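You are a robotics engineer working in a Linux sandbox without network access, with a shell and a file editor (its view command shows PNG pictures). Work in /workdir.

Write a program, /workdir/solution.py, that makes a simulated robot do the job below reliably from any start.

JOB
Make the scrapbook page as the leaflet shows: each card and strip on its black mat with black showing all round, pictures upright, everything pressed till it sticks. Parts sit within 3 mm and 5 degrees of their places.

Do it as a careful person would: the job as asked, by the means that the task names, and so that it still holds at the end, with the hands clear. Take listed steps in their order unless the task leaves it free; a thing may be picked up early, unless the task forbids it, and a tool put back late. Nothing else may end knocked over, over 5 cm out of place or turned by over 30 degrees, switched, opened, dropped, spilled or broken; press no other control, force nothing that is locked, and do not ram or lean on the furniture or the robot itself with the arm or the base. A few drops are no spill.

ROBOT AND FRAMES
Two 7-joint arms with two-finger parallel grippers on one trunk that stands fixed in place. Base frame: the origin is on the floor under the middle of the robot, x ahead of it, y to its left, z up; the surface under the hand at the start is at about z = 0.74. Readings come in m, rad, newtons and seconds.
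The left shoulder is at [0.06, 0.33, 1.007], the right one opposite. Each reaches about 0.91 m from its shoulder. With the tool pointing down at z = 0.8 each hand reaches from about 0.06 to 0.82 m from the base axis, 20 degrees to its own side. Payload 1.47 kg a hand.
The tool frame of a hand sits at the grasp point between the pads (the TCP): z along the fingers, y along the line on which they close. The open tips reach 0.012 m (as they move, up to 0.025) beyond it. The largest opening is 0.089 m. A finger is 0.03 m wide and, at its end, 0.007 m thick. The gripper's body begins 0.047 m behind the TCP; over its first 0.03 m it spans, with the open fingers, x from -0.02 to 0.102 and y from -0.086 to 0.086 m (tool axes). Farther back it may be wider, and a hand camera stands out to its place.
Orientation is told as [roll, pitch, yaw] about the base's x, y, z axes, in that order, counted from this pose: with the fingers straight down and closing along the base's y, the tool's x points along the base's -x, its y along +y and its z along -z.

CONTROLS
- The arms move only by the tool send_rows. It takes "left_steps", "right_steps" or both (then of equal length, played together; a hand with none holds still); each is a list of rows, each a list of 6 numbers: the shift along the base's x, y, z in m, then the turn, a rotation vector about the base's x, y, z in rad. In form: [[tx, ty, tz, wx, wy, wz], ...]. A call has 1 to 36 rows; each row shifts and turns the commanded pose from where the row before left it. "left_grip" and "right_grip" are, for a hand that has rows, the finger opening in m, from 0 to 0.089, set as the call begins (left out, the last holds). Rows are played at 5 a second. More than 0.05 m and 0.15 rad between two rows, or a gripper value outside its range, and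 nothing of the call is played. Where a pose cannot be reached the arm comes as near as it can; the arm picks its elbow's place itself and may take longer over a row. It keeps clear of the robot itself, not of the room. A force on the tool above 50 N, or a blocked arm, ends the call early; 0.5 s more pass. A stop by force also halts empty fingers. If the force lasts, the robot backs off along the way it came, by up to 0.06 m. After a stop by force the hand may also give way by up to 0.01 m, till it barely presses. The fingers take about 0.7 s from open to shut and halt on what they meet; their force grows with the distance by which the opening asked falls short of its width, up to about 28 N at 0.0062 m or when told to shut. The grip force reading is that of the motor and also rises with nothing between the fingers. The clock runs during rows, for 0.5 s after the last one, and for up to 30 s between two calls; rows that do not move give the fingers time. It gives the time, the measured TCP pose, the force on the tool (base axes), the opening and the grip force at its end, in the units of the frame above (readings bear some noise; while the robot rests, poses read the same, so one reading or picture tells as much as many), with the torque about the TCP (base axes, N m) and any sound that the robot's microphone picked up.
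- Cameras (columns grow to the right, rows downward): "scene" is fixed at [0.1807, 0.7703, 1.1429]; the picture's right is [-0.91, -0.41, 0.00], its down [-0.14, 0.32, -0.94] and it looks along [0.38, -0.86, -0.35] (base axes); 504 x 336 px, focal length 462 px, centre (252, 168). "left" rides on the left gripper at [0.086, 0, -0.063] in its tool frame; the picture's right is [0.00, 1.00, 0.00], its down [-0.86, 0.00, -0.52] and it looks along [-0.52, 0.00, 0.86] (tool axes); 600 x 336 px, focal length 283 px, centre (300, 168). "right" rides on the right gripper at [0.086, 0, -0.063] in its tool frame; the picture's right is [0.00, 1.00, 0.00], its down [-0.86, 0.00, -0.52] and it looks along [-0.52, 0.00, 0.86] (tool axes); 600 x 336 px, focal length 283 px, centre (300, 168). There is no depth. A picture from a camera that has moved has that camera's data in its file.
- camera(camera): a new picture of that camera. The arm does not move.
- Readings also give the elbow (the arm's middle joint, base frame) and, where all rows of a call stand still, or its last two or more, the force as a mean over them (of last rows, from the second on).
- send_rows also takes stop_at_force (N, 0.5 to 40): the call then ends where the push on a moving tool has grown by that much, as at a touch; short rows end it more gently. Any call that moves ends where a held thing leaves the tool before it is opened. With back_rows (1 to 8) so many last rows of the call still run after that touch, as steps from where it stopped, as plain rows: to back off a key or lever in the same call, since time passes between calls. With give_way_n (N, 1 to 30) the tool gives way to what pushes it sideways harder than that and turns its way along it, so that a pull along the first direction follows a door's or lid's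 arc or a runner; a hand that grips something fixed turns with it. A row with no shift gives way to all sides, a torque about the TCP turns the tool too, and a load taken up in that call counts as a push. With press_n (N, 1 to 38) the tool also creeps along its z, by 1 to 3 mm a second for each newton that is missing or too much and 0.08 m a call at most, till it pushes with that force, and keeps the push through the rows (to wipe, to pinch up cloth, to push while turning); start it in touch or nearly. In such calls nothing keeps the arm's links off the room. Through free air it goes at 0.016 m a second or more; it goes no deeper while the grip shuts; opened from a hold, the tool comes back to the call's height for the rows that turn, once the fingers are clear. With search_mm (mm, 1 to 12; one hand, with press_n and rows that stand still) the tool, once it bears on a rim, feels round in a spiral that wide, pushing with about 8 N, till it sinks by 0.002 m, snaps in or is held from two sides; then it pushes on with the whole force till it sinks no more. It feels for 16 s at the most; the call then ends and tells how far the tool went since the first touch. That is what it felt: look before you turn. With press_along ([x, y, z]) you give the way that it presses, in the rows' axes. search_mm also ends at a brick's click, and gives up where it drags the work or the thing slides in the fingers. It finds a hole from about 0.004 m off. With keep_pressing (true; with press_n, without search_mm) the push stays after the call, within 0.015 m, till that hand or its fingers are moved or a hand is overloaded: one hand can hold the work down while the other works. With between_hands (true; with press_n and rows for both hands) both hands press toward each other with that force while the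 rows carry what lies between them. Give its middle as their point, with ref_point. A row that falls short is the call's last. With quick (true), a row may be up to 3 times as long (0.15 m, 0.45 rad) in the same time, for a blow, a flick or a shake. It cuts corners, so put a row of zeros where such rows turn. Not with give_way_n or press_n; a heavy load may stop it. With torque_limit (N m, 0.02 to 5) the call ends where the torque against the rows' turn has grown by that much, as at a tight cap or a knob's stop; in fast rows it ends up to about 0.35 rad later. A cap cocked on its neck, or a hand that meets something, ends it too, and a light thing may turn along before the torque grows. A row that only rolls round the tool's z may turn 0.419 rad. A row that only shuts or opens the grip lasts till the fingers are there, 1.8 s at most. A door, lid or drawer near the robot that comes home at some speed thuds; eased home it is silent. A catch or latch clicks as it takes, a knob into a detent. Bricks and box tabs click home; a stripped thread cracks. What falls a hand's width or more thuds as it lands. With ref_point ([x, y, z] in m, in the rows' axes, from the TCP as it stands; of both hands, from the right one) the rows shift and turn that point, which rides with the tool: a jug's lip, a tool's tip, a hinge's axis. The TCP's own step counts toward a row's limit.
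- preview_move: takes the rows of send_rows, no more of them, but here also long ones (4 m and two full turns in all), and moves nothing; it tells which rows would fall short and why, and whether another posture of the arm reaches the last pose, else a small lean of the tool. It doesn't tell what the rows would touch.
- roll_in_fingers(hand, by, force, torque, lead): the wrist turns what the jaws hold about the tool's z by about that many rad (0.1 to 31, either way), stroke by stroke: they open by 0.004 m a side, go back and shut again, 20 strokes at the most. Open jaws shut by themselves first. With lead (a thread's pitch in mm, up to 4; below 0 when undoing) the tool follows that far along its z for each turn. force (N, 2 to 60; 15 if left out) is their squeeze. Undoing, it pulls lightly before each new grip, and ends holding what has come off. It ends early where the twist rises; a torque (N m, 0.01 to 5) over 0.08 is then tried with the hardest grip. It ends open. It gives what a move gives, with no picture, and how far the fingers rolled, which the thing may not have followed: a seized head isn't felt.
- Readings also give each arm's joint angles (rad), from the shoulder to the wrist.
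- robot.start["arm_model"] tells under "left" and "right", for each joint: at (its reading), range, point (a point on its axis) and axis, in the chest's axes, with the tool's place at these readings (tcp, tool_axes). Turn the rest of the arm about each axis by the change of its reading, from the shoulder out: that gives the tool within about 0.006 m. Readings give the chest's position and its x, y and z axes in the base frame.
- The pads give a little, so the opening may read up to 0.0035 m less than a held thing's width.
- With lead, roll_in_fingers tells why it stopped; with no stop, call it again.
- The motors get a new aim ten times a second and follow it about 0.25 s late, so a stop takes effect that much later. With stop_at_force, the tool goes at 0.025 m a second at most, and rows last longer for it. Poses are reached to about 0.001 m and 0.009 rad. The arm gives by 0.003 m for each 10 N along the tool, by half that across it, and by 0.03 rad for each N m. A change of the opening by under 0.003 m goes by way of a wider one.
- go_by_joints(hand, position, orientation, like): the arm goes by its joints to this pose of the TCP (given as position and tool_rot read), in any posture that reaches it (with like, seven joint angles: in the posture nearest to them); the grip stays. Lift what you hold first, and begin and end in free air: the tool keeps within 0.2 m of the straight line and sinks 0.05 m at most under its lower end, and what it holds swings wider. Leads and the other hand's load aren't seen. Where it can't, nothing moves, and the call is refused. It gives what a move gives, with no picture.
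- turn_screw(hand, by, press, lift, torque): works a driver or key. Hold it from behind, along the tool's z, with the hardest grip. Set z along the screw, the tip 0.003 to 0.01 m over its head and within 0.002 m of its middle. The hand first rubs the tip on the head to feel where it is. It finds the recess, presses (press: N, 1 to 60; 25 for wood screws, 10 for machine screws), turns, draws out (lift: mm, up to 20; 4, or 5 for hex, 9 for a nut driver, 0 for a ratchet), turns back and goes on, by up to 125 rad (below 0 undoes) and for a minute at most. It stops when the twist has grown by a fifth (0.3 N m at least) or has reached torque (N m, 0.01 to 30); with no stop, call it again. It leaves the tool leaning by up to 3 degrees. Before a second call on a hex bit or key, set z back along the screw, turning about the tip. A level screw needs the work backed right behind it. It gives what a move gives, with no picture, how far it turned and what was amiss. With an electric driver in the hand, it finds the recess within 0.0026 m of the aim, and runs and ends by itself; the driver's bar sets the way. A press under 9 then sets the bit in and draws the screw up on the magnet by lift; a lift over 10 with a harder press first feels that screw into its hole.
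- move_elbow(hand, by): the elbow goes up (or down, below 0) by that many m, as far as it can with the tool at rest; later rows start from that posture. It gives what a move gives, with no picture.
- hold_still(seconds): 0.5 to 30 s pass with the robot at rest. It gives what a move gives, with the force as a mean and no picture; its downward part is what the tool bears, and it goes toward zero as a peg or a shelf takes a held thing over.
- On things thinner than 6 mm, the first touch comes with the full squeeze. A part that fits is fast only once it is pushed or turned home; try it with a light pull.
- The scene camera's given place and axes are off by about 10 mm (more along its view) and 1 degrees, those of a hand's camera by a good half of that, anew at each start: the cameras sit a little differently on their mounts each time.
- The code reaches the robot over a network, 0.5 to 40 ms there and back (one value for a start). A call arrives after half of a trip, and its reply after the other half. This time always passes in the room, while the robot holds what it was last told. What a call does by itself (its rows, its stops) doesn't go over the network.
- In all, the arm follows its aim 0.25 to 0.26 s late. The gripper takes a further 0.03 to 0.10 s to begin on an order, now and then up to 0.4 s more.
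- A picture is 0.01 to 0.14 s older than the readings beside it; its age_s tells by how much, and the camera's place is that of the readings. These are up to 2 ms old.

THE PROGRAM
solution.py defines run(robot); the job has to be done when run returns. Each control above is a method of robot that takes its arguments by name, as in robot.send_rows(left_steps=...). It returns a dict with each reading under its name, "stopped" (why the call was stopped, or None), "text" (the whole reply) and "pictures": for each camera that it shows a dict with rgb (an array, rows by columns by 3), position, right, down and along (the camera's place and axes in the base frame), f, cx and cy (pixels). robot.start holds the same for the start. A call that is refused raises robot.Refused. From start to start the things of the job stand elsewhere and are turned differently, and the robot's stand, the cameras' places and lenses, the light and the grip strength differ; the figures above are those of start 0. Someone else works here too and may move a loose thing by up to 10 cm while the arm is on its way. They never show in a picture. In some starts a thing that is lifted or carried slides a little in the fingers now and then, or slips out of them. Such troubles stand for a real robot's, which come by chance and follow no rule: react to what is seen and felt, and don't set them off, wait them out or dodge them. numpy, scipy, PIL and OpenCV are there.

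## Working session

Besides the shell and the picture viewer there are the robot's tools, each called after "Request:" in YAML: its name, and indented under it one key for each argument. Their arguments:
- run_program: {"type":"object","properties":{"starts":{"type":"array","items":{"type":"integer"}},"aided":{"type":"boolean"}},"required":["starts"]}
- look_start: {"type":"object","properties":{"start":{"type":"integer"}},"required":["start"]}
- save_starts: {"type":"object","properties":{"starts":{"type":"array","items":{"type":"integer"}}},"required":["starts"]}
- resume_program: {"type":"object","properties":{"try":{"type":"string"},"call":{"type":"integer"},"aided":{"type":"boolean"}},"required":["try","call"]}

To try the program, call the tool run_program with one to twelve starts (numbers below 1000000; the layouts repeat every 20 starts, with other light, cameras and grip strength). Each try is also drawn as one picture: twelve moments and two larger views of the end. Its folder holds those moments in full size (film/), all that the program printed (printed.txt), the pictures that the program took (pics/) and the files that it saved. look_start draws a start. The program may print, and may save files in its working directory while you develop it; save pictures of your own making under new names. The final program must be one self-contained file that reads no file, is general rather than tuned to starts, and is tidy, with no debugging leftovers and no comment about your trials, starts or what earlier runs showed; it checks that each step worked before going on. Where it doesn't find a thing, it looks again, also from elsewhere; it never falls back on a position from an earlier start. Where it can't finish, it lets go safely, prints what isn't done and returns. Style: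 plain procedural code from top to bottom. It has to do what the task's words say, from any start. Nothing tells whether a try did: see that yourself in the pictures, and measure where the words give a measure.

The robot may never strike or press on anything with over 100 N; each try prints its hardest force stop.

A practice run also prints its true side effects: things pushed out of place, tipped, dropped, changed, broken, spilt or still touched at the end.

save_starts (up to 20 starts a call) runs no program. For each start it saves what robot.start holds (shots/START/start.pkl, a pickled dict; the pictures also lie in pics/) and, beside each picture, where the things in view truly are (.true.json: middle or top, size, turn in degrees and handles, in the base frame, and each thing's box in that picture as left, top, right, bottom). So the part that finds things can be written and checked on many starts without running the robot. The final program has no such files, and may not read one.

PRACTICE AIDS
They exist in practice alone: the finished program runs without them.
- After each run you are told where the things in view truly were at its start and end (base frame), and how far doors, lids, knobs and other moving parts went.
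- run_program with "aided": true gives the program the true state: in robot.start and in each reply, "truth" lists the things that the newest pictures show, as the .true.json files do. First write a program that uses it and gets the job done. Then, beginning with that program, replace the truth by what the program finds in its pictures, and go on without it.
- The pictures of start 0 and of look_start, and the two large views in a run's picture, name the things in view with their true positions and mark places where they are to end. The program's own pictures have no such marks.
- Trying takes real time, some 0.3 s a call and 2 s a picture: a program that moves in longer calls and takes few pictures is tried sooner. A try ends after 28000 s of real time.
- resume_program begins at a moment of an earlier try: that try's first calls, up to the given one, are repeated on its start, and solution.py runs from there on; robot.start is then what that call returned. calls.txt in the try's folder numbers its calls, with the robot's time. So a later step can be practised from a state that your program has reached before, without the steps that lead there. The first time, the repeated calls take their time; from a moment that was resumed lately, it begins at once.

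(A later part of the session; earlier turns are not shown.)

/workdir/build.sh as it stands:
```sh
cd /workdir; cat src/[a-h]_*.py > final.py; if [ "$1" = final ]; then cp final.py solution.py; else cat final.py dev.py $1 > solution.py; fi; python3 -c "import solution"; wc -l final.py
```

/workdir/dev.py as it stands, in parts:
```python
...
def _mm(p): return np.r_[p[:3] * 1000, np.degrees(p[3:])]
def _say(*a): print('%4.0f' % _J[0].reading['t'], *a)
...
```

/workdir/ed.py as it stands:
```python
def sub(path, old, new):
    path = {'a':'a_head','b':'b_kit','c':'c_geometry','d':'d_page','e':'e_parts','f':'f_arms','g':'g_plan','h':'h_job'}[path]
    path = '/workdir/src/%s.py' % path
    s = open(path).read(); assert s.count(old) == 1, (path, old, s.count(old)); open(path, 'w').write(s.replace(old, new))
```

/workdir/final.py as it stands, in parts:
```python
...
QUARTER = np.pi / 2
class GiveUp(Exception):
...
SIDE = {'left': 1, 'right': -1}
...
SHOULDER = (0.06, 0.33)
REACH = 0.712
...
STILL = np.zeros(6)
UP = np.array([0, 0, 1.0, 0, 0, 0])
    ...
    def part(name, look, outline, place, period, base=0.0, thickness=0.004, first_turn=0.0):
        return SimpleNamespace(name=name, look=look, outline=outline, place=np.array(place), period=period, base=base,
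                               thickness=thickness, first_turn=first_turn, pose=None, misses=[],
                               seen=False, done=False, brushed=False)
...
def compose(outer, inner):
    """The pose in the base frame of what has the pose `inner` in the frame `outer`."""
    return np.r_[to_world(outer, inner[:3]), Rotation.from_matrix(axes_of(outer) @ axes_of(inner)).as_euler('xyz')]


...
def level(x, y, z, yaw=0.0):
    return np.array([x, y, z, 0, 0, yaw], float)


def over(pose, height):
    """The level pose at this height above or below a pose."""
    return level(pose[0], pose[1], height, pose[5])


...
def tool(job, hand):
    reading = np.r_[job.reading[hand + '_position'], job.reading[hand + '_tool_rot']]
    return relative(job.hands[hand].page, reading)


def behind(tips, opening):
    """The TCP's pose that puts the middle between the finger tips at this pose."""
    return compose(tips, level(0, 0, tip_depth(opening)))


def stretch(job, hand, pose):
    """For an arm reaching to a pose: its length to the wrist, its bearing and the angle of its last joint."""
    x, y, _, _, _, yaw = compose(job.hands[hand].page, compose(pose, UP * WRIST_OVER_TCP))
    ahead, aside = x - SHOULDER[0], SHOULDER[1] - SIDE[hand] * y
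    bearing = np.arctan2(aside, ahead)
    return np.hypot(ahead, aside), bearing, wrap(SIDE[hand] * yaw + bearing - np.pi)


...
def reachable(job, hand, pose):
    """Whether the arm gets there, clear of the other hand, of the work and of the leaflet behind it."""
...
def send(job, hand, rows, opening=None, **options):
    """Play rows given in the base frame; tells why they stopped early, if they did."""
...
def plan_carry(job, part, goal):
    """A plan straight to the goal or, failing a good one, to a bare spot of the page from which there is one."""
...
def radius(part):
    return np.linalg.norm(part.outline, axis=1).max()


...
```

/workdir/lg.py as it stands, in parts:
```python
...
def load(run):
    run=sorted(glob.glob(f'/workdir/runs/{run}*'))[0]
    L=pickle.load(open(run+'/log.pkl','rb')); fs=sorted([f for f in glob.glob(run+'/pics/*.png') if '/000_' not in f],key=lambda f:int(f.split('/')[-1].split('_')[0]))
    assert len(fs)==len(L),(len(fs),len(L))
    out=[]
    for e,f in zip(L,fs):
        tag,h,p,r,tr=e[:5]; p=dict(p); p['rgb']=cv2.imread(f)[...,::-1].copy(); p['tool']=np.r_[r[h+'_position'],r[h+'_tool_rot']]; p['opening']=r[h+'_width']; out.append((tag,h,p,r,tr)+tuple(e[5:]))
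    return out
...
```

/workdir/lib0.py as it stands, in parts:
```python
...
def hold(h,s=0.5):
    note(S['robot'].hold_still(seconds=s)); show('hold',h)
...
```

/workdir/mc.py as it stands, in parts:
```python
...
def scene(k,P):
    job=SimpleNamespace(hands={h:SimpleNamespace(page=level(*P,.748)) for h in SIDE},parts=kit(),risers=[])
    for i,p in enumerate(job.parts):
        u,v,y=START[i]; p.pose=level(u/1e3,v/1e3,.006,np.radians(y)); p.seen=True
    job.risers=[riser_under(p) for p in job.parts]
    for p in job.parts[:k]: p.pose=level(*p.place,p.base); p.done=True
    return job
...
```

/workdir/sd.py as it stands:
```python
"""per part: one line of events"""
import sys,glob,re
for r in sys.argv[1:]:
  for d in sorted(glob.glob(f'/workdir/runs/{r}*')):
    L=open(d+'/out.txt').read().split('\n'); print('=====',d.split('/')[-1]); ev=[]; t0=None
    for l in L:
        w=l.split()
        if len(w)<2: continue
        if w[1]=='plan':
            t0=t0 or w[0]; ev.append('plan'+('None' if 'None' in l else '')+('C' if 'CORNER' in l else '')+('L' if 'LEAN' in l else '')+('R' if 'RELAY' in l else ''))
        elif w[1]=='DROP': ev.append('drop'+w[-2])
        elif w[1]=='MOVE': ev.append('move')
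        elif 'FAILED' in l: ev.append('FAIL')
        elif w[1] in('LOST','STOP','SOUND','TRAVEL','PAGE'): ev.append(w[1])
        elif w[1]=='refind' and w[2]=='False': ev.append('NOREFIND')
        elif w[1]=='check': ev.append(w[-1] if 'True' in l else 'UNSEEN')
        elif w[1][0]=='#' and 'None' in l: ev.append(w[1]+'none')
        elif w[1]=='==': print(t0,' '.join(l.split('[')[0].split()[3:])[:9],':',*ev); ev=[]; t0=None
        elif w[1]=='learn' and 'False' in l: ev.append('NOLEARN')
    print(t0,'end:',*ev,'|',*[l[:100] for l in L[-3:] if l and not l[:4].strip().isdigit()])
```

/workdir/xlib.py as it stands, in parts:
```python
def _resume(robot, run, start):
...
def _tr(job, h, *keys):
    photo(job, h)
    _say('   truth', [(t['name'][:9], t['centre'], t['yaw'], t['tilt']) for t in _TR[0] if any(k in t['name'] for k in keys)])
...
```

```bash
cd /workdir && cat src/d_page.py src/e_parts.py; cat dev.py nom.py; sed -n 1,80p mc.py
```

```text
# ---------------------------------------------------------------- seeing the page

MOSAIC_STEP = 0.0005
MOSAIC = grid(0.165, 0.165, MOSAIC_STEP)


def spot_page(views, z):
    """The page's rough pose: a teal square amid the pink board.  None if the views do not show it."""
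    step = 0.006
    origin = level(0.5, 0, z)
    points = to_world(origin, grid(0.7, 0.85, step))
    evidence = 0
    for view in views:
        teal, clear = sample(view, cv2.blur(colour_map(view, 'page'), (5, 5)), points)
        kinds = np.dstack([teal > 10, teal < -40, np.abs(teal + 15) < 25])      # page, board, neither
        evidence = evidence + (clear[..., None] & kinds).astype(np.float32)
    evidence = np.minimum(evidence, 1)
    patch = grid(0.35, 0.45, step)
    best, pose = 0.2 * (PAGE_SIZE / step) ** 2, None
    for yaw in np.radians(np.arange(-30, 31, 2)):
        uv = np.abs(to_world(level(0, 0, 0, -yaw), patch)[..., :2])
        page, board = (uv < PAGE_SIZE / 2).all(-1), (uv < np.array(BOARD_SIZE) / 2).all(-1)
        template = np.dstack([np.where(page, 1, -1), np.where(board & ~page, 1, -1), -0.3 * board]).astype(np.float32)
        scores = cv2.matchTemplate(evidence, template, cv2.TM_CCORR)
        if scores.max() > best:
            corner = np.unravel_index(scores.argmax(), scores.shape)
            best, pose = scores.max(), level(*points[corner[0] + len(patch) // 2, corner[1] + patch.shape[1] // 2], yaw)
    return pose


def page_marks(view, page, reach):
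    """Marks on the page's border and, once the page is nearly in register, on its white guide boxes."""
    marks = [find_edges(view, 'page', page, pieces(box(PAGE_SIZE, PAGE_SIZE), 0.02), reach)[0]]
    if reach <= 0.005:
        for u, v, width, length in GUIDES:
            marks.append(find_edges(view, 'line', page, pieces(box(width, length) + [u, v], 0.02), reach)[0])
    return np.concatenate(marks)


def register_page(view, page, spread):
    """Bring a rough page pose into register with one view."""
    rough = page
    for reach in (0.018, 0.01, 0.005, 0.003):
        marks = page_marks(view, page, reach)
        page = robust_fit(lambda pose: misfit(view, pose, marks), page, rough, spread, reach * 300)
    return page


def calibrate(pictures, page):
    """Find a hand camera's mounting error and the page's pose from several pictures; the page's height is known."""
    spread = np.array([0.01] * 3 + [0.015] * 3 + [0.002] + [0.03, 0.03, 1e-5, 1e-5, 1e-5, 0.05])
    expected = guess = np.r_[np.zeros(7), page]
    views = [make_view(picture, guess[:7]) for picture in pictures]
    rough = [spot_page([view], page[2]) for view in views]
    poses = [register_page(view, page if pose is None else pose, np.array([0.02] * 3 + [0.02] * 3))
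             for view, pose in zip(views, rough)]
    for scale in (2.0, 0.5, 0.3):
        marks = [page_marks(view, pose, 0.003) for view, pose in zip(views, poses)]

        def residuals(numbers):
            return np.concatenate([misfit(make_view(picture, numbers[:7]), numbers[7:], found)
                                   for picture, found in zip(pictures, marks)])
        guess = robust_fit(residuals, guess, expected, spread, scale)
        views, poses = [make_view(picture, guess[:7]) for picture in pictures], [guess[7:]] * len(pictures)
    good = (np.abs(residuals(guess)) < 1).sum() > 50 * len(pictures)
    return guess[:7], guess[7:], good


def dots_of(view, page):
    """The page's dot pattern as this view shows it, laid out on the mosaic; not a number where it is hidden."""
    logs, clear = sample(view, np.log(view.rgb.astype(np.float32) + 20), to_world(page, MOSAIC))
    dots = cv2.GaussianBlur(logs, (0, 0), 1.2) - cv2.GaussianBlur(logs, (0, 0), 8)
    dots[~clear | (np.abs(MOSAIC).max(-1) > PAGE_SIZE / 2 + 0.008)] = np.nan
    return dots


def learn_mosaic(views, page):
    """The bare page's dot pattern, put together from several views."""
    layers = np.array([dots_of(view, register_page(view, page, np.array([0.001] * 3 + [0.003] * 3))) for view in views])
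    return np.nansum(layers, 0) / np.maximum((~np.isnan(layers)).sum(0), 1).astype(np.float32)


def track_page(view, page, mosaic):
    """The page's exact pose in a close view, from tiles of its dot pattern.  None if too few tiles agree."""
    dots = dots_of(view, page)
    hidden, dots = np.isnan(dots[..., 0]), np.nan_to_num(dots)
    half, slack = 24, 11
    marks = []
    for row, column in product(range(half + slack, len(mosaic) - half - slack, 12), repeat=2):
        tile, window = (np.s_[row - n:row + n + 1, column - n:column + n + 1] for n in (half, half + slack))
        if hidden[tile].any():
            continue
        scores = cv2.matchTemplate(mosaic[window], dots[tile], cv2.TM_CCOEFF_NORMED)
        a, b = np.unravel_index(scores.argmax(), scores.shape)
        if scores[a, b] > 0.75 and 0 < min(a, b) and max(a, b) < 2 * slack:
            peak = np.array([a + peak_offset(*scores[a - 1:a + 2, b]), b + peak_offset(*scores[a, b - 1:b + 2])])
            point = MOSAIC[row, column] + MOSAIC_STEP * flat(peak - slack)
            pixel = project(view, to_world(page, MOSAIC[row, column]))
            marks += [np.r_[point, pixel, 1, 0], np.r_[point, pixel, 0, 1]]
    if len(marks) < 20:
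        return None
    marks, spread = np.array(marks), np.array([0.003, 0.003, 0.001, 1e-5, 1e-5, 0.01])
    for scale in (3.0, 0.5):
        page = robust_fit(lambda pose: misfit(view, pose, marks), page, page, spread, scale)
    # The dots repeat, so the page's border has to bear the pose out.
    border, visible = find_edges(view, 'page', page, pieces(box(PAGE_SIZE, PAGE_SIZE), 0.015), 0.003)
    if len(visible) >= 8 and (np.abs(misfit(view, page, border)) < 3).sum() < 0.3 * len(visible):
        return None
    return page if (np.abs(misfit(view, page, marks)) < 1).mean() > 0.6 else None

# ---------------------------------------------------------------- seeing the parts

def outline_pieces(part):
    return pieces(part.outline, 0.009 if len(part.outline) == 4 else 0.006)


def spot_part(part, view, near, radius, turn):
    """The likeliest level poses of a part within this radius and turn of a pose, by its outline; the best first."""
    size = np.linalg.norm(part.outline, axis=1).max()
    step = 0.0016 if size > 0.03 else 0.0008
    half = int(size / step) + 2
    points = grid(radius + half * step, radius + half * step, step) + near[:3]
    values, clear = sample(view, colour_map(view, part.look), points + [0, 0, part.thickness])
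    slopes = np.dstack([ndimage.gaussian_filter(values, 1.1, order) for order in ((1, 0), (0, 1))])
    clear = ndimage.binary_erosion(clear, iterations=2)
    slopes *= (clear / (np.linalg.norm(slopes, axis=-1) + 7))[..., None]
    middles, _, normals = pieces(part.outline, step)
    normals /= np.sqrt(np.abs(normals).sum(0) + 1e-9)
    best = np.full((len(points) - 2 * half,) * 2, -1.0)
    yaws = np.zeros_like(best)
    turn = min(turn, part.period / 2) if part.look != 'card' else min(turn, QUARTER)
    for yaw in near[5] + np.linspace(-turn, turn, 1 if part.look == 'tan' else 2 * int(turn * size / step / 1.5) + 3):
        spin = level(0, 0, 0, yaw)
        cells = tuple(np.int32((to_world(spin, middles)[:, :2] / step).round()).T + half)
        template = np.zeros((2 * half + 1, 2 * half + 1, 2), np.float32)
        template[cells] = -to_world(spin, normals)[:, :2]
        scores = cv2.matchTemplate(slopes, template, cv2.TM_CCORR) / np.linalg.norm(template, axis=-1).sum()
        yaws[scores > best] = yaw
        best = np.maximum(best, scores)
    peaks = np.argwhere((best == ndimage.maximum_filter(best, 9)) & (best > 0.2))
    peaks = peaks[np.argsort(-best[tuple(peaks.T)])][:6]
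    return [level(*points[row + half, column + half], yaws[row, column]) for row, column in peaks]


def fit_part(part, views, pose, spread, reaches=(0.004, 0.002, 0.0012)):
    """Fit a part's outline to its edges, which blur may swell by part of a pixel.

    Gives the pose, and the share of the outline that bears it out, on the worse of its two axes.
    """
    outline = outline_pieces(part)
    rough = numbers = np.r_[pose, 0]
    spread = np.r_[spread, 0.3 if len(part.outline) == 4 else 1]
    for reach in reaches:
        found = [find_edges(view, part.look, numbers[:6], outline, reach, part.thickness) for view in views]

        def residuals(numbers):
            errors = [misfit(view, numbers[:6], marks) for view, (marks, _) in zip(views, found)]
            return np.concatenate(errors) + numbers[6]
        numbers = robust_fit(residuals, numbers, rough, spread, reach * 400)
    marks, visible = (np.concatenate(column) for column in zip(*found))
    borne_out = np.abs(marks[np.abs(residuals(numbers)) < 1.2, 7:]).sum(0)
    due = np.maximum(np.abs(visible).sum(0), 0.25 * len(views) * np.abs(outline[2][:, :2]).sum(0))
    return numbers[:6], (borne_out / due).min()


def card_colours(view, pose):
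    """Red and blue against green (as logarithms) at the probes of a card."""
    patches = [to_world(pose, grid(half_u, half_v, 0.001) + [u, v, 0.004]) for u, v, half_u, half_v in CARD_PROBES]
    means = [sample(view, view.rgb.astype(np.float32), patch)[0].mean((0, 1)) for patch in patches]
    logs = np.log(np.array(means) + 10)
    return (logs[:, ::2] - logs[:, 1:2]).ravel()


def hues(colours):
    """A card's colours as a unit vector, which glare and colour cast change little."""
    pairs = np.reshape(colours, (-1, 2))
    pairs = pairs - 0.5 * pairs.mean(0)
    return pairs.ravel() / (np.linalg.norm(pairs) + 1e-9)


def recognise(part, view, pose, expected):
    """Check the face inside a fitted outline.  Gives the pose with the print's direction, or None for another thing.

    A card that is `expected` in about this pose passes unless it plainly is another, for glare can hide its print.
    """
    if part.look == 'card':
        poses = [pose, compose(pose, level(0, 0, 0, np.pi))]
        likeness, name, which = max((hues(card_colours(view, poses[which])) @ hues(colours), name, which)
                                    for which in (0, 1) for name, colours in CARD_COLOURS.items())
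        if expected:
            return pose if (name, which) == (part.name, 0) or likeness < 0.88 else None
        return poses[which] if name == part.name and likeness > 0.75 else None
    if part.look == 'tan':
        angles = np.linspace(0, 2 * np.pi, 120, endpoint=False)
        points = flat(ring([1] * 120) * np.linspace(0.013, 0.0165, 6)[:, None, None], part.thickness)
        ink = -sample(view, np.log(view.rgb[..., 0].astype(np.float32) + 10), to_world(pose, points))[0].mean(0)
        turns = np.radians(np.arange(-45, 45, 0.25))
        arrows = sum(np.cos(order * (angles - turns[:, None] - np.pi / 4)) for order in (4, 8, 12)) @ ink / len(ink)
        return compose(pose, level(0, 0, 0, turns[arrows.argmax()])) if arrows.max() > 0.06 else None
    middles, _, normals = outline_pieces(part)
    points = middles - (0.001 if part.look == 'red' else 0.0025) * normals + [0, 0, part.thickness]
    colours, clear = sample(view, view.rgb.astype(np.float32), to_world(pose, points))
    if not clear.any():
        return None
    red, green, blue = colour = np.median(colours[clear], 0)
    fits = {'black': np.percentile(colours[clear, 0] - colours[clear, 1], 80) < 12 and colour.max() < 60,
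            'grey': colour.min() > max(50, 0.72 * colour.max()),
            'orange': red > 1.5 * blue, 'red': red > 1.4 * green, 'gold': red > blue}
    return pose if fits[part.look] else None


def apart(view, part, parts):
    """The view in which to look for a part: a black one shows no edge on other black ones, so those are masked."""
    clear = view.clear.copy()
    for other in parts:
        if other is not part and other.seen and other.look == part.look == 'black':
            rim = np.vstack([flat(other.outline), outline_pieces(other)[0]])
            points = to_world(other.pose, rim + [0, 0, other.thickness])
            points = points[(points - view.origin) @ view.axes[:, 2] > 0.01]
            if len(points):
                cv2.fillConvexPoly(clear, cv2.convexHull(np.int32(project(view, points).round())), 0)
    return SimpleNamespace(**dict(vars(view), clear=clear))


def locate(part, views, near, radius, turn, spreads, enough=0.7):
    """A part's pose within this radius and turn of a pose, or None.  Each of `spreads` allows more than the last."""
    best = None
    roughs = [near] + spot_part(part, views[0], near, radius, turn)
    for spread in spreads:
        reaches = (0.008, 0.005, 0.003, 0.002, 0.0012) if spread[3] > 0.1 else (0.003, 0.002, 0.0012)
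        for rough in roughs:
            pose, share = fit_part(part, views, rough, np.array(spread), reaches)
            pose = recognise(part, views[-1], pose, turn < QUARTER) if share > enough else None
            if pose is not None:
                best = compose(pose, level(0, 0, 0, part.period * round((near[5] - pose[5]) / part.period)))
                enough = share + 0.05
                if share > 0.85:
                    return best
    return best

# ---- development hooks
import sys as _sys, pickle as _pickle, traceback as _tb, time as _time
_G = globals(); _LOG = []; _J = [None]; _TR = [None]
np.set_printoptions(precision=1, suppress=True, linewidth=200)
def _mm(p): return np.r_[p[:3] * 1000, np.degrees(p[3:])]
def _say(*a): print('%4.0f' % _J[0].reading['t'], *a)
def _wrap(name, after, before=None):
    f = _G[name]
    def g(*a, **k):
        if before: before(*a, **k)
        r = f(*a, **k); after(r, *a, **k); return r
    _G[name] = g
def _truth(part, near):
    if not _TR[0]: return None
    pg = [t for t in _TR[0] if 'album' in t['name']]
    key = 'small black mat' if part.name.endswith(' mat') else part.name.split()[0]
    c = [t for t in _TR[0] if key in t['name']]
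    if not pg or not c: return None
    P = level(*pg[0]['centre'][:2], .748, np.radians(pg[0]['yaw']) + QUARTER)
    ps = [(relative(P, level(*t['centre'][:2], t['centre'][2] - part.thickness / 2, np.radians(t['yaw']) + QUARTER)), t['tilt']) for t in c]
    p, tilt = min(ps, key=lambda p: np.linalg.norm(p[0][:2] - near[:2]))
    if part.name == 'star': p[:3] = to_world(p, np.array([-.0019, 0, 0]))
    return '%s%s' % (_mm(p)[[0, 1, 2, 5]], ' tilt %s' % tilt if tilt else '')
def photo(job, hand, picture=None):
    _J[0] = job; new = picture is None
    if new:
        job.reading = job.robot.hold_still(seconds=0.6); r = job.robot.camera(camera=hand); picture = r['pictures'][hand]; _TR[0] = r.get('truth')
    p = dict(picture, tool=np.r_[job.reading[hand + '_position'], job.reading[hand + '_tool_rot']], opening=job.reading[hand + '_width'])
    if new:
        arm = job.hands[hand]
        _LOG.append((_sys._getframe(1).f_code.co_name if _sys._getframe(1).f_code.co_name != 'look' else _sys._getframe(3).f_code.co_name, hand,
                     {k: v for k, v in p.items() if k != 'rgb'}, arm.mount, arm.page, _TR[0], job.reading['t']))
        _pickle.dump(_LOG, open('log2.pkl', 'wb'))
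    return p
def _sent(r, job, hand, rows, opening=None, **k):
    if r and 'as was asked' not in r: _say('   STOP', r[:60], _mm(tool(job, hand)))
    if 'sound' in job.reading['text']: _say('   SOUND', [l for l in job.reading['text'].split('\n') if 'sound' in l])
    if k.get('press_n', 0) > 3: _say('   pressing', job.reading[hand + '_ft_force'])
_wrap('send', _sent)
_wrap('look', lambda r, job, hand, track=False, **k: r is None and _say('   PAGE NOT TRACKED #%d' % (len(_LOG) - 1)))
_wrap('locate', lambda r, part, views, near, *a, **k: _say('  #%d' % (len(_LOG) - 1), _LOG[-1][0], part.name, None if r is None else _mm(r), '|', _truth(part, near if r is None else r) or '') if r is not None or _LOG[-1][0] != 'search' else None)
_wrap('plan_carry', lambda r, job, part, goal: _say(' plan', part.name, r and '%s %d%s%s cost %.1f tips %s %s' % (r.hand, r.number, ' LEAN%s' % r.hold.leans if r.hold.leans else '', ' CORNER' * r.hold.cornered, r.cost, _mm(r.tips), 'RELAY %s' % _mm(r.goal) if r.goal is not goal else '')))
_wrap('pick', lambda r, job, part, plan: _say(' picked' if r is not None else ' PICK FAILED', job.reading[plan.hand + '_width'], job.reading[plan.hand + '_finger_force'], None if r is None else _mm(r)))
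_wrap('lay', lambda r, job, part, plan, held: _say(' laid' if r else ' LOST', _mm(part.pose)[[0, 1, 5]], 'tip z %.1f' % ((tool(job, plan.hand)[2] - tip_depth(plan.width)) * 1e3), job.reading[plan.hand + '_ft_force']))
_wrap('check', lambda r, job, part, *a: _say(' check', part.name, part.seen, 'off %.1f' % (misplacement(job, part) * 1e3)))
_wrap('learn_page', lambda r, job, hand: _say('learn', hand, r, job.hands[hand].mount * 1e3, _mm(job.hands[hand].page)))
_wrap('refind_page', lambda r, job, hand: _say(' refind', r, _mm(job.hands[hand].page)))
_wrap('mount_part', lambda r, job, part, allowed: _say('== done', part.name, _mm(relative(level(*part.place, part.base), part.pose)) if part.pose is not None else ''))
def _settled(r, job, hand, goal, lever):
    _say('   settle', r, job.robot_calls if hasattr(job, 'robot_calls') else '', _mm(relative(goal, tool(job, hand)))[[0, 1, 2, 5]])
_wrap('settle', _settled)
_wrap('touch_down', lambda r, job, hand, spot, slack: _say('   touch', r, '%.1f' % ((tool(job, hand)[2] - behind(spot, 0)[2]) * 1e3)))
_wrap('travel', lambda r, job, hand, goal: np.linalg.norm(tool(job, hand)[:3] - goal[:3]) > .004 and _say('   TRAVEL SHORT', _mm(goal), _mm(tool(job, hand))))
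_run = run
def run(robot):
    out = _sys.stdout; _sys.stdout = open('out.txt', 'w', buffering=1)
    try: _run(robot)
    except Exception: _tb.print_exc(file=_sys.stdout); _tb.print_exc(file=out)
    _sys.stdout = out; print(open('out.txt').read().strip().split('\n')[-1])
from mc import *
for P in PS:
    out=[]
    for k in range(13):
        job=scene(k,P); part=job.parts[k]; goal=level(*part.place,part.base); pl=plan_carry(job,part,goal)
        out.append('None' if pl is None else '%s%.0f%s%s'%(pl.hand[0],pl.cost,'C'*pl.hold.cornered,'R'*(pl.goal is not goal)))
    print(P,*out)
"""Monte Carlo: parts dropped along their way; how often is there a plan?"""
import sys,time
from final import *
from scipy.optimize import linprog
np.set_printoptions(precision=1,suppress=True,linewidth=170)
def mm(p): return np.r_[p[:3]*1000,np.degrees(p[3:])]
START={0:(115,-332,0),1:(5,-332,0),2:(-105,-332,0),3:(40,374,90),4:(40,245,90),5:(115,-218,0),6:(5,-218,0),7:(-105,-218,0),8:(40,306,90),9:(40,190,90),10:(-120,345,0),11:(-120,275,0),12:(-120,205,0)}
PS=[(.58,-.06),(.38,-.11),(.53,.04),(.58,.04),(.53,-.01),(.53,-.06),(.58,.09),(.38,.09),(.43,.04),(.53,.09),(.48,-.06),(.38,.04),(.48,-.01),(.48,.09),(.58,-.01)]
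def scene(k,P):
    job=SimpleNamespace(hands={h:SimpleNamespace(page=level(*P,.748)) for h in SIDE},parts=kit(),risers=[])
    for i,p in enumerate(job.parts):
        u,v,y=START[i]; p.pose=level(u/1e3,v/1e3,.006,np.radians(y)); p.seen=True
    job.risers=[riser_under(p) for p in job.parts]
    for p in job.parts[:k]: p.pose=level(*p.place,p.base); p.done=True
    return job
def rest(part,H,pose):
    pts=np.concatenate([pieces(part.outline*s,.002)[0] for s in np.linspace(.1,1,10)]); w=to_world(pose,pts); h=height_at(H,w)
    r=linprog([1,0,0],A_ub=-np.c_[np.ones(len(pts)),pts[:,:2]],b_ub=-h,bounds=[(None,None),(-.8,.8),(-.8,.8)]).x
    return np.r_[pose[:2],r[0],np.arctan(r[2]),-np.arctan(r[1]),pose[5]]
if __name__=='__main__':
  rng=np.random.default_rng(0)
  for k in map(int,sys.argv[2:]):
    out=[];t0=time.time()
    for n in range(int(sys.argv[1])):
        P=PS[rng.integers(len(PS))]; job=scene(k,P); part=job.parts[k]; f=rng.random(); goal=level(*part.place,part.base)
        pose=part.pose*(1-f)+goal*f+np.r_[rng.normal(size=2)*.008,0,0,0,rng.normal()*.15]
        part.pose=rest(part,height_map(job,part),pose); plan=plan_carry(job,part,goal)
        bite=plan and grip_at(part,part.pose,plan.hold,height_map(job,part)).bite*1e3
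        out.append((bite or 0,plan and plan.hold.cornered,plan and plan.goal is not goal))
        if not bite or bite<2.5: print('  ',part.name,P,mm(part.pose),plan and '%.1f %.1f %s %s'%(bite,plan.cost,plan.hold.cornered,plan.hold.leans))
    b=np.array([o[0] for o in out]); print(part.name,'none',(b==0).sum(),'<2.5',(b<2.5).sum(),'corner',sum(bool(o[1]) for o in out),'relay',sum(bool(o[2]) for o in out),'of',len(b),'%.1f s each'%((time.time()-t0)/len(b)))
```

```bash
cd /workdir && cat > /tmp/e.py <<'EOF'
from ed import sub
sub('a', "SHOULDER = (0.06, 0.33)\nREACH = 0.712\n", "SHOULDER = (0.06, 0.33, 1.007)\nREACH = 0.725           # from the shoulder to the wrist\n")
sub('f', "x, y, _, _, _, yaw = compose(", "x, y, z, _, _, yaw = compose(")
sub('f', "return np.hypot(ahead, aside), bearing,", "return np.linalg.norm([ahead, aside, z - SHOULDER[2]]), bearing,")
sub('h', "    for hand in sorted(SIDE, key=lambda hand: job.hands[hand].parked):\n        turns =", "    strained = {hand: stretch(job, hand, part.pose)[0] > REACH - 0.025 for hand in SIDE}\n    for hand in sorted(SIDE, key=lambda hand: (strained[hand], job.hands[hand].parked)):\n        turns =")
EOF
python3 /tmp/e.py && sh build.sh && cat > grid.py <<'EOF'
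from mc import *
import final
def so(job,part):
    long = radius(part) > 0.1; res=[]
    for hand in SIDE:
        for turn in [QUARTER,-QUARTER]+([] if long else [0,np.pi]):
            spots = [compose(over(part.pose, part.base), level(0, v, part.thickness, turn)) for v in ([0, 0.07, -0.07, 0] if long else [0])]
            if all(reachable(job, hand, behind(spot, 0)) for spot in spots): res.append(max(stretch(job,hand,behind(s,0))[0] for s in spots))
    return min(res) if res else None
for P in product((.36,.38,.48,.58,.59),(-.13,-.11,-.06,-.01,.04,.09,.11)):
    out=[]
    for k in (0,2,3,4,9,10,11,12):
        job=scene(k,P); part=job.parts[k]; goal=level(*part.place,part.base); pl=plan_carry(job,part,goal)
        part.pose=goal; s=so(job,part)
        out.append('%9s'%(('None' if pl is None else '%s%.0f%s%s'%(pl.hand[0],pl.cost,'C'*pl.hold.cornered,'R'*(pl.goal is not goal)))+'/'+('NO' if s is None else '%.0f'%(s*1e3))))
    print('%.2f %5.2f'%P,*out,flush=True)
EOF
time python3 grid.py
```

```text
1168 final.py
0.36 -0.13   r11/428    r9/328   l11/355   r12/471   r11/472    r7/436    l4/357    r5/198
0.36 -0.11   r11/442    r9/335   l11/371   r12/483   r11/483    r8/440    l4/374    r5/208
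0.36 -0.06   r11/429   r10/357   l10/411   l12/515   l12/515    l8/455    l4/331    r6/239
0.36 -0.01   r11/396   r10/384   l10/453   l11/549   l11/549    r8/474    l3/290    l5/275
0.36  0.04   r11/367   r10/415    l9/428   l11/528   l11/528   l10/498    l3/252    l5/314
0.36  0.09   r12/343   r10/450   l10/386   l10/495   l11/496    l9/525    l3/219    l5/357
0.36  0.11   r12/335   r10/442   l10/371   l10/483   l10/483    l9/537    l3/208    l4/374
0.38 -0.13   r11/442    r9/347   l11/368   r12/488   r11/488  r15C/455    l4/367    r5/216
0.38 -0.11   r11/456   r10/354   l11/383   r12/499   r12/499    r8/460    l4/384    r5/225
0.38 -0.06   r11/444   r10/374   l10/422   l12/530   l12/530    r8/474    l4/342    r6/254
0.38 -0.01   r11/412   r10/400   l10/464   l11/563   l11/563    r8/492    l3/303    l5/288
0.38  0.04   r12/384   r10/431   l10/439   l11/543   l11/543   l10/515    l3/267    l5/326
0.38  0.09   r12/361   r10/464   l10/399   l11/511   l11/511    l9/542    l3/236    l5/367
0.38  0.11   r12/354   r10/456   l10/383   l11/499   l11/499    l9/553    l3/225    l5/384
0.48 -0.13   r12/521   r10/443   l12/442   r13/574   r12/574  r15C/554    l5/429    r6/310
0.48 -0.11   r12/533   r10/448   l11/455   r13/583   r12/584  r16C/557    l5/444    r6/316
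0.48 -0.06   r12/522   r10/465   l11/488   l12/610   l12/610    r8/569    l4/408    r6/337
0.48 -0.01   r12/496   r11/486   l11/524   l12/639   l12/639  l15C/585    l4/375    l6/363
0.48  0.04   r12/473   r11/511   l11/502   l12/621   l12/621  l15C/604    l4/347    l5/394
0.48  0.09   r12/454   r11/540   l11/468   l12/594   l12/594   l10/627    l4/324    l5/429
0.48  0.11   r13/448   r11/533   l11/455   l12/583   l12/584   l10/637    l4/316    l5/444
0.58 -0.13   r12/606   r11/541   l12/525   r13/664   r13/664  r16C/653    l5/503    r6/406
0.58 -0.11   r12/616   r11/545   l12/536   r13/672   r13/672  r16C/656    l5/516    r6/411
0.58 -0.06   r12/607   r11/559   l12/564   l15/695   r13/695   l6R/666    l5/485    r7/427
0.58 -0.01   r13/585   r11/576   l12/596   l13/721   l13/721  l16C/679    l5/458    l6/449
0.58  0.04   r13/565   r12/598   l12/577   l13/705   l13/705  l15C/696    l5/435    l6/474
0.58  0.09   r17/550   r12/622   l12/547   l13/681   l13/681  l15C/716    l4/417    l6/503
0.58  0.11  r21C/545   r12/616   l12/536   l12/672   l13/672  l15C/724    l4/411    l6/516
0.59 -0.13   r13/615   r11/551   l12/534   r13/673   r13/673  r16C/663    l6/511    r6/416
0.59 -0.11   r13/625   r11/555   l12/544   r14/681   r13/681  r16C/666    l5/523    r6/421
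0.59 -0.06   r12/616   r11/568   l12/572   l15/704   r14/704   l6R/675    l5/493    r7/437
0.59 -0.01   r13/594   r12/586   l12/603    l13/NO    l13/NO  l16C/689    l5/467    l6/457
0.59  0.04   r13/575   r12/607   l12/584   l13/714   l13/714  l16C/705    l5/444    l6/482
0.59  0.09  r20C/560   r12/631   l12/555   l13/690   l13/690  l15C/725    l5/427    l6/511
0.59  0.11  r21C/555   r12/625   l12/544   l13/681   l13/681   l15C/NO    l5/421    l6/523
real	1m48.958s
user	1m47.512s
sys	0m0.130s
```

```bash
cd /workdir && cat > /tmp/e.py <<'EOF'
from ed import sub
sub('h', "    for hand in sorted(SIDE, key=lambda hand: (strained[hand], job.hands[hand].parked)):\n", "    for far, hand in product((0.07, 0.04), sorted(SIDE, key=lambda hand: (strained[hand], job.hands[hand].parked))):\n")
sub('h', "([0, 0.07, -0.07, 0] if long else [0])]", "([0, far, -far, 0] if long else [0])]")
EOF
python3 /tmp/e.py && sh build.sh; ls; ls -d tries/* runs/* 2>/dev/null | tail -12; cat sq.py | head -30
```

```text
1168 final.py
aided.py
an0.py
an1.py
an2.py
an3.py
an4.py
bk.py
build.sh
cal.pkl
cc.pkl
cc.py
cc2.py
dbg.py
dev.py
dots.pkl
dots_code.py
dr.py
ed.py
ev.py
final.py
grid.py
l2.py
lg.py
lib0.py
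m1.txt
m2.txt
mc.py
mkmos.py
mkset.py
mos.pkl
nom.py
off1.py
ov.py
page.npy
pics
rel.py
rs.py
runs
sd.py
set.pkl
sh.sh
shots
sm.py
solution.py
sq.py
src
src_v1
start0
t1.py
t10.py
t11.py
t12.py
t13.py
t2.py
t20.py
t3.py
t4.py
t5.py
t6.py
t7.py
t8.py
t9.py
v
vl.py
x1.py
xb.py
xb2.py
xdrag.py
xdrop.py
xlib.py
xp.py
xpush.py
xpush2.py
xpush3.py
xs1.py
runs/043_start34
runs/043_start37
runs/043_start38
runs/044_start9
runs/045_start21
runs/045_start27
runs/045_start28
runs/045_start32
runs/045_start33
runs/045_start36
runs/045_start40
runs/045_start47
"""only the parts with something to tell, and the true end errors against the page"""
import sys,subprocess,re,glob,pickle,numpy as np
from final import kit
for r in sys.argv[1:]:
  for d in sorted(glob.glob(f'/workdir/runs/{r}*')):
    out=subprocess.run(['python3','sd.py',d.split('/')[-1]+'/../'+d.split('/')[-1]+'/.'[:0]],capture_output=True,text=True).stdout if 0 else None
out=subprocess.run(['python3','sd.py']+sys.argv[1:],capture_output=True,text=True).stdout
for l in out.split('\n'):
    if not re.search(r': plan \d\.\d \d\.\d$',l): print(l)
```

```bash
cd /workdir && ls runs/045_start40; grep -n "orange" -A3 runs/045_start40/out.txt | sed -n 1,90p; wc -l runs/045_start40/calls.txt
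```

```text
calls.txt
film
film.png
log2.pkl
out.txt
pics
printed.txt
solution.py
17: 122   #10 search orange strip [ 40.7 189.7   5.9  -0.    0.   89.9] | [ 40. 190.   6.  90.]
18- 122  plan left mat right 64 cost 12.4 tips [   6.3 -333.1    1.     0.     0.   -90. ] 
19- 140   #12 inspect left mat [   6.4 -332.7    4.8   -0.1    0.1   -0. ] | [   5. -332.    6.    0.]
20- 143    settle True  [-0.3 -0.3  0.7 -0.1]
--
171: 720  plan orange strip right 34 cost 13.4 tips [  5.7 189.7   3.3   0.    0.   -0.1] 
172: 736   #57 inspect orange strip [ 37.1 189.9   6.1  -0.2  -0.   90. ] | [ 39. 190.   6.  90.]
173- 741    settle True  [-0.1 -0.4 -0.7  0.2]
174- 746  picked 0.0233 27.5 [ 34.1  -0.  -22.5  -0.2  -0.4  90.3]
175: 752   #58 carry orange strip [86.9 -0.1 11.5  2.3 -0.1 -0.5] | [87.  0. 10.  0.] tilt 3
176- 755    settle True  [-0.2 -0.2  0.4  0.1]
177- 756    settle True  [ 0.2 -0.1 -0.2  0.1]
178- 756  laid [86.1 -0.3  0. ] tip z 5.4 [-0.9, 0.7, 0.2]
179: 761   #59 check orange strip [86.3 -0.2  4.2 -0.1 -0.   0. ] | [86.  0.  4.  0.]
180: 761  check orange strip True off 0.4
181- 770    touch True -0.4
182- 773    pressing [-2.0, -1.3, 16.7]
183- 781    touch True -0.7
--
188: 806   #60 check orange strip None | [  86. -140.    2.    0.] tilt 3
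189: 812   #61 check orange strip None | [  86. -140.    2.    0.] tilt 3
190: 812  check orange strip False off 0.4
191- 822    touch False -4.0
192- 824    pressing [-1.6, 0.1, 15.1]
193: 832   #62 check orange strip None | [  86. -140.    2.    0.] tilt 3
194: 837   #63 check orange strip None | [  86. -140.    2.    0.] tilt 3
195: 837  check orange strip False off 0.4
196- 848    touch False -3.6
197- 851    pressing [-0.8, -0.5, 14.9]
198: 858   #64 check orange strip None | [  86. -140.    2.    0.] tilt 3
199: 863   #65 check orange strip None | [  86. -140.    2.    0.] tilt 3
200: 863  check orange strip False off 0.4
201: 870   #66 search orange strip [  86.2 -137.4    6.4    3.1   -1.    -0.4] | [  86. -140.    2.    0.] tilt 3
202: 870  plan orange strip right 0 LEAN1 cost 12.2 tips [  86.  -172.2    2.    -1.    -3.1   89.6] 
203: 882   #68 inspect orange strip [  86.1 -140.4    1.6    2.8   -1.4   -0.5] | [  86. -140.    2.    0.] tilt 3
204- 886    settle True  [ 0.3 -0.   0.3 -0.1]
205- 888  PICK FAILED 0.0146 0.0 None
206- 900  refind True [581.7 -60.6 748.1   0.    0.   -0.2]
207: 908   #70 search orange strip [  86.6 -138.7    4.9    0.1   -0.    -0.4] | [  86. -140.    2.    0.] tilt 3
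208: 908  plan orange strip right 4 cost 12.2 tips [  86.3 -173.7    2.4    0.     0.    89.6] 
209: 918   #72 inspect orange strip [  85.8 -139.9    1.4    2.9    1.1   -0.3] | [  86. -140.    2.    0.] tilt 3
210- 922    settle True  [ 0.4 -0.1  0.1 -0. ]
211- 924  PICK FAILED 0.0146 0.0 None
212- 935  refind True [581.7 -60.6 748.1   0.    0.   -0.2]
213: 943   #74 search orange strip [  86.5 -138.4    5.     0.1    0.    -0.4] | [  86. -140.    2.    0.] tilt 3
214: 943  plan orange strip right 34 cost 12.3 tips [  86.8 -103.4    4.     0.     0.   -90.4] 
215: 951   #76 inspect orange strip [  86.2 -139.9    2.5    2.5    1.    -0.4] | [  86. -140.    2.    0.] tilt 3
216- 957    settle True  [-0.4 -0.1  0.4  0.2]
217- 962  picked 0.0231 27.9 [ 35.2  -0.  -26.6   2.5   1.   90.3]
218: 966   #77 carry orange strip [87.9 -1.5 10.3  0.   0.4 -0.2] | [88. -1. 10.  0.] tilt 1
219- 972    settle True  [-0.7 -0.3 -0.1  0.3]
220- 976    settle True  [ 0.1 -0.3  0.1 -0.1]
221- 976  laid [85.9 -0.2 -0.1] tip z 6.0 [-0.1, 0.3, 0.2]
222: 981   #78 check orange strip [85.8  0.3  4.2 -0.  -0.  -0. ] | [86.  0.  4.  0.]
223: 981  check orange strip True off 0.9
224- 990    touch True -0.3
225- 993    pressing [-2.5, -0.6, 15.3]
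226-1001    touch True -0.3
--
232:1031   #79 check orange strip [85.8  0.1  4.1 -0.  -0.  -0. ] | [86.  0.  4.  0.]
233:1031  check orange strip True off 0.8
234:1031 == done orange strip [-0.2  0.1  0.   0.   0.  -0. ]
235-1031  plan aeroplane left 4 cost 5.9 tips [-119.6  352.6    3.9    0.     0.    90.5] RELAY [-132.   40.    0.    0.    0.    0.]
236-1047   #81 inspect aeroplane [-120.6  345.8    5.8    0.    -0.    -0.1] | [-121.   345.     6.5    0. ]
237-1052    settle True  [0.3 0.4 0.3 0.2]
--
298:1269   #103 check orange strip [85.8  0.1  4.   0.   0.  -0. ] | [86. -1.  4.  0.]
299:1269  check orange strip True off 0.8
300-1276   #104 check aeroplane [ 127.3 -115.7   -0.2   -0.    -0.     0.1] | [ 127.  -116.    -0.5    0. ]
301-1276  check aeroplane True off 1.2
302-1280   #105 check compass [-124.8  111.2   -0.    -0.    -0.     0.3] | [-125.  110.    0.    0.]
863 runs/045_start40/calls.txt
```

```bash
cd /workdir && sed -n 180,190p runs/045_start40/out.txt; awk '{ if ($0 ~ / 7[5-9][0-9]\.| 80[0-9]\./) print }' runs/045_start40/calls.txt | cut -c1-220 | head -70; head -5 runs/045_start40/calls.txt; cat xp.py | head -40
```

```text
 761  check orange strip True off 0.4
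 770    touch True -0.4
 773    pressing [-2.0, -1.3, 16.7]
 781    touch True -0.7
 784    pressing [-0.4, -0.3, 15.1]
 792    touch True -0.5
 795    pressing [-0.6, 0.6, 15.5]
 803    touch False -3.5
 806   #60 check orange strip None | [  86. -140.    2.    0.] tilt 3
 812   #61 check orange strip None | [  86. -140.    2.    0.] tilt 3
 812  check orange strip False off 0.4
494 750.7 s send_rows
495 751.8 s hold_still
496 751.8 s camera
497 754.2 s send_rows
498 754.9 s send_rows
499 756.2 s send_rows
500 757.5 s send_rows
501 758.9 s send_rows
502 760.1 s send_rows
503 761.2 s hold_still
504 761.2 s camera
505 766.1 s send_rows
506 767.2 s send_rows
507 768.5 s send_rows
508 770.2 s send_rows
509 773.1 s send_rows
510 774.4 s send_rows
511 775.7 s send_rows
512 776.6 s send_rows
513 777.8 s send_rows
514 779.1 s send_rows
515 781.0 s send_rows
516 783.9 s send_rows
517 785.0 s send_rows
518 786.3 s send_rows
519 787.7 s send_rows
520 788.8 s send_rows
521 790.1 s send_rows
522 792.1 s send_rows
523 795.0 s send_rows
524 796.1 s send_rows
525 797.4 s send_rows
526 798.4 s send_rows
527 799.5 s send_rows
528 800.8 s send_rows
529 802.9 s send_rows
530 804.2 s send_rows
531 805.1 s send_rows
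532 806.2 s hold_still
533 806.2 s camera
1 3.5 s go_by_joints
2 6.3 s go_by_joints
3 7.4 s send_rows
4 8.5 s hold_still
5 8.5 s camera

def _setup(job):
    find_page(job); [learn_page(job, h) for h in SIDE]
def _tip(job, h): return compose(tool(job, h), -UP * tip_depth(0))[:3] * 1e3
def _prof(job, h, spot, var):
    glide(job, h, behind(spot, 0) + UP * .02, opening=0); send(job, h, [STILL] * 3); touch_down(job, h, spot, .004)
    t0 = _tip(job, h); out = []
    L, b, _ = stretch(job, h, spot); rad = np.array([np.cos(b), -SIDE[h] * np.sin(b), 0])
    def s(rows, **k):
        send(job, h, rows, **k); f = np.array(job.reading.get(h + '_mean force', job.reading[h + '_ft_force'])); d = _tip(job, h) - t0
        out.append('(%.1f|%.1f %.1f)' % (d @ rad, f @ rad, f[2]))
    if var == 'F':
        s([STILL] * 12, press_n=13, give_way_n=1); s([-UP * .001] * 5, stop_at_force=2); s([STILL] * 3)
    else:
        way = -(np.sin(np.radians(var)) * rad + [0, 0, np.cos(np.radians(var))])
        s([STILL] * 12, press_n=15 * -way[2], press_along=way.tolist()); s([STILL] * 3)
        for k in range(4): s([np.r_[-way * .001, 0, 0, 0]] * 2 + [STILL] * 3)
    s([UP * .001] * 3 + [STILL] * 2)
    _say('RES', h, 'L %.2f' % L, var, *out); rise(job, h, .05)
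def make_page(job):
    _setup(job)
    for h, u, v, t in (('left', -.12, .11, QUARTER), ('left', .01, 0, QUARTER), ('left', .127, -.114, QUARTER), ('right', .127, .114, -QUARTER), ('right', .01, -.094, -QUARTER)):
        come_over(job, h, level(u, v, .11, t), 0)
        for var in (0, 25, 35, 45, 'F'): _prof(job, h, level(u, v, 0, t), var)
```

```bash
cd /workdir && python3 -c "
import pickle
L=pickle.load(open('runs/045_start40/log2.pkl','rb'))
e=L[59]; print(e[0],e[1],e[3],e[4],e[6]); 
for t in e[5]: print(t)
print(e[2]['tool'])
"; cat xb2.py | head -50; cat xlib.py | head -30
```

```text
check right [-0.0003264  -0.00371888 -0.01241065 -0.00061963 -0.00693817  0.01331484
 -0.00215928] [ 0.58128398 -0.06034837  0.74814136  0.          0.         -0.00399278] 761.2
{'name': 'thin black strip', 'centre': [0.667, -0.06, 0.75], 'size': [0.211, 0.03, 0.004], 'yaw': -90.0, 'tilt': 0, 'foot_top_z': [0.748, 0.752]}
{'name': 'orange pattern strip', 'centre': [0.667, -0.06, 0.754], 'size': [0.204, 0.023, 0.004], 'yaw': -90.0, 'tilt': 0, 'foot_top_z': [0.752, 0.756]}
{'name': 'small black mat', 'centre': [0.591, -0.154, 0.75], 'size': [0.083, 0.058, 0.004], 'yaw': -91.0, 'tilt': 0, 'foot_top_z': [0.748, 0.752]}
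{'name': 'small beach print', 'centre': [0.591, 0.035, 0.754], 'size': [0.076, 0.051, 0.004], 'yaw': -91.0, 'tilt': 0, 'foot_top_z': [0.752, 0.756]}
{'name': 'small black mat', 'centre': [0.591, 0.034, 0.75], 'size': [0.083, 0.058, 0.004], 'yaw': -91.0, 'tilt': 0, 'foot_top_z': [0.748, 0.752]}
{'name': 'motto card', 'centre': [0.591, -0.06, 0.754], 'size': [0.076, 0.051, 0.004], 'yaw': -90.0, 'tilt': 0, 'foot_top_z': [0.752, 0.756]}
{'name': 'small black mat', 'centre': [0.591, -0.059, 0.75], 'size': [0.083, 0.058, 0.004], 'yaw': -90.0, 'tilt': 0, 'foot_top_z': [0.748, 0.752]}
{'name': 'small hills print', 'centre': [0.591, -0.153, 0.754], 'size': [0.076, 0.051, 0.004], 'yaw': -91.0, 'tilt': 0, 'foot_top_z': [0.752, 0.756]}
{'name': 'broad black strip', 'centre': [0.512, -0.06, 0.75], 'size': [0.211, 0.042, 0.004], 'yaw': -90.0, 'tilt': 0, 'foot_top_z': [0.748, 0.752]}
{'name': 'grey marbled band', 'centre': [0.511, -0.059, 0.754], 'size': [0.204, 0.035, 0.004], 'yaw': -90.0, 'tilt': 0, 'foot_top_z': [0.752, 0.756]}
{'name': 'gold chipboard star', 'centre': [0.462, 0.145, 0.757], 'size': [0.038, 0.036, 0.005], 'yaw': -90.0, 'tilt': 0, 'foot_top_z': [0.754, 0.759]}
{'name': 'brown chipboard compass', 'centre': [0.46, 0.215, 0.756], 'size': [0.036, 0.036, 0.004], 'yaw': -90.0, 'tilt': 0, 'foot_top_z': [0.754, 0.758]}
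{'name': 'polka-dot album page', 'centre': [0.581, -0.06, 0.747], 'size': [0.305, 0.305, 0.002], 'yaw': -90.0, 'tilt': 0, 'foot_top_z': [0.746, 0.748]}
{'name': 'pink project board', 'centre': [0.58, -0.06, 0.747], 'size': [0.8, 0.33, 0.014], 'yaw': -90.0, 'tilt': 0, 'foot_top_z': [0.74, 0.754]}
{'name': 'scrapbook page leaflet', 'centre': [0.896, -0.152, 0.873], 'size': [0.42, 0.193, 0.265], 'yaw': -83.0, 'tilt': 0, 'foot_top_z': [0.74, 1.005]}
[ 0.6679 -0.0259  0.8326  0.002   0.005  -1.567 ]

def _setup(job):
    find_page(job); [learn_page(job, h) for h in SIDE]; search(job, job.parts); job.risers = [riser_under(p) for p in job.parts if p.seen]
def _mf(job, h): return np.array(job.reading.get(h + '_mean force', job.reading[h + '_ft_force']))
def _shear(job, h, part, sign, tag):
    w = np.ptp(part.outline[:, 0]) + .004; yaw = tool(job, h)[5]
    s = behind(level(*part.pose[:2], part.base + .0004, yaw), w); way = np.array([sign, 0, 0, 0, 0, 0.])
    glide(job, h, s + UP * .012, opening=w); settle(job, h, s + UP * .006, .01); glide(job, h, s, .001, stop_at_force=1.5); settle(job, h, s, .01)
    send(job, h, [STILL] * 6); f0 = _mf(job, h); out = []; peak = 0; p0 = part.pose.copy()
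    for k in range(30):
        send(job, h, [way * .0004] + [STILL] * 4); f = _mf(job, h) - f0; d = (tool(job, h) - s) * 1e3
        out.append('%.1f:%.1f' % (d[0] * sign, -f[0] * sign)); peak = max(peak, -f[0] * sign)
        if d[0] * sign > 6.5 or d[2] > 2.5: break
    glide(job, h, tool(job, h) - way * .002, .002); rise(job, h, .06); check(job, part, h, s)
    _say('RES', part.name, tag, 'peak %.1f moved %.1f dz %.1f fz %.1f |' % (peak, (part.pose - p0)[0] * sign * 1e3, d[2], f[2]), *out[3:])
def _pressF(job, h, part, F, T):
    spot = compose(over(part.pose, part.base), level(0, 0, part.thickness, tool(job, h)[5] - part.pose[5]))
    glide(job, h, behind(spot, 0) + UP * .02, opening=0); send(job, h, [STILL] * 3)
    if F:
        glide(job, h, behind(spot, 0) + UP * .003, .004); glide(job, h, behind(spot, 0) - UP * .003, .0004, stop_at_force=1)
        length, bearing, _ = stretch(job, h, tool(job, h)); slant = 0.7 - 0.58 * length
        way = [-np.sin(slant) * np.cos(bearing), np.sin(slant) * np.sin(bearing) * SIDE[h], -np.cos(slant)]
        if F > 1:
            send(job, h, [STILL] * T, press_n=F * np.cos(slant), press_along=way); send(job, h, [-0.0005 * UP] * 8, stop_at_force=1)
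    rise(job, h, .05); check(job, part, h, spot)
def make_page(job):
    _setup(job)
    for part in (job.parts[1], job.parts[11]):
        take_handiest_mat(job, part); mount_part(job, part, .0025); h = stand_over(job, part)[0]
        _shear(job, h, part, 1, 'normal')
        for F, T in ((0, 0), (1, 0), (3, 12), (6, 12), (15, 12), (30, 16), (15, 36), (6, 12), (30, 36), (15, 12), (3, 12)):
            _pressF(job, h, part, F, T); _shear(job, h, part, -1 if part.pose[0] > part.place[0] else 1, '%d N %d' % (F, T))

def _resume(robot, run, start):
    import glob
    L = _pickle.load(open(glob.glob('/workdir/runs/%s*' % run)[0] + '/log2.pkl', 'rb'))
    hands = {h: SimpleNamespace(page=[e[4] for e in L if e[1] == h][-1], mount=[e[3] for e in L if e[1] == h][-1], mosaic=None, parked=False) for h in SIDE}
    model = _pickle.load(open('/workdir/shots/%d/start.pkl' % start, 'rb'))['arm_model']
    class R:
        Refused = robot.Refused; start = {'arm_model': model}
        def __getattr__(s, n): return getattr(robot, n)
    job = SimpleNamespace(robot=R(), reading=robot.hold_still(seconds=.5), hands=hands, parts=kit(), risers=[]); _J[0] = job
    for h in SIDE: hands[h].parked = job.reading[h + '_position'][2] > 1.0
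    return job
def _tr(job, h, *keys):
    photo(job, h)
    _say('   truth', [(t['name'][:9], t['centre'], t['yaw'], t['tilt']) for t in _TR[0] if any(k in t['name'] for k in keys)])
def _F(job, h): return np.array(job.reading[h + '_ft_force'])
def _pull(job, h, n=14, d=.0005):
    out = []
    for k in range(n):
        send(job, h, [UP * d, STILL, STILL]); out.append('%.1f:%.1f' % (tool(job, h)[2] * 1e3, _F(job, h)[2]))
    _say('   pull', *out)
```

```bash
cd /workdir && cat xlib.py > xc1.py && cat >> xc1.py <<'EOF'
def _mf(job, h): return np.array(job.reading.get(h + '_mean force', job.reading[h + '_ft_force']))
def run(robot):
    job = _resume(robot, '045_start40', 0); h = 'right'
    _say(_mm(tool(job, h)), _mf(job, h), job.reading[h + '_width'], job.reading[h + '_finger_force']); _tr(job, h, 'strip')
    for k in range(14):
        send(job, h, [UP * (.0005 if k < 8 else .003)] + [STILL] * 4); _say(_mm(tool(job, h)), np.round(_mf(job, h), 2).tolist(), job.reading[h + '_width'])
        if k % 3 == 1: _tr(job, h, 'strip')
EOF
sh build.sh xc1.py
```

```text
1168 final.py
```

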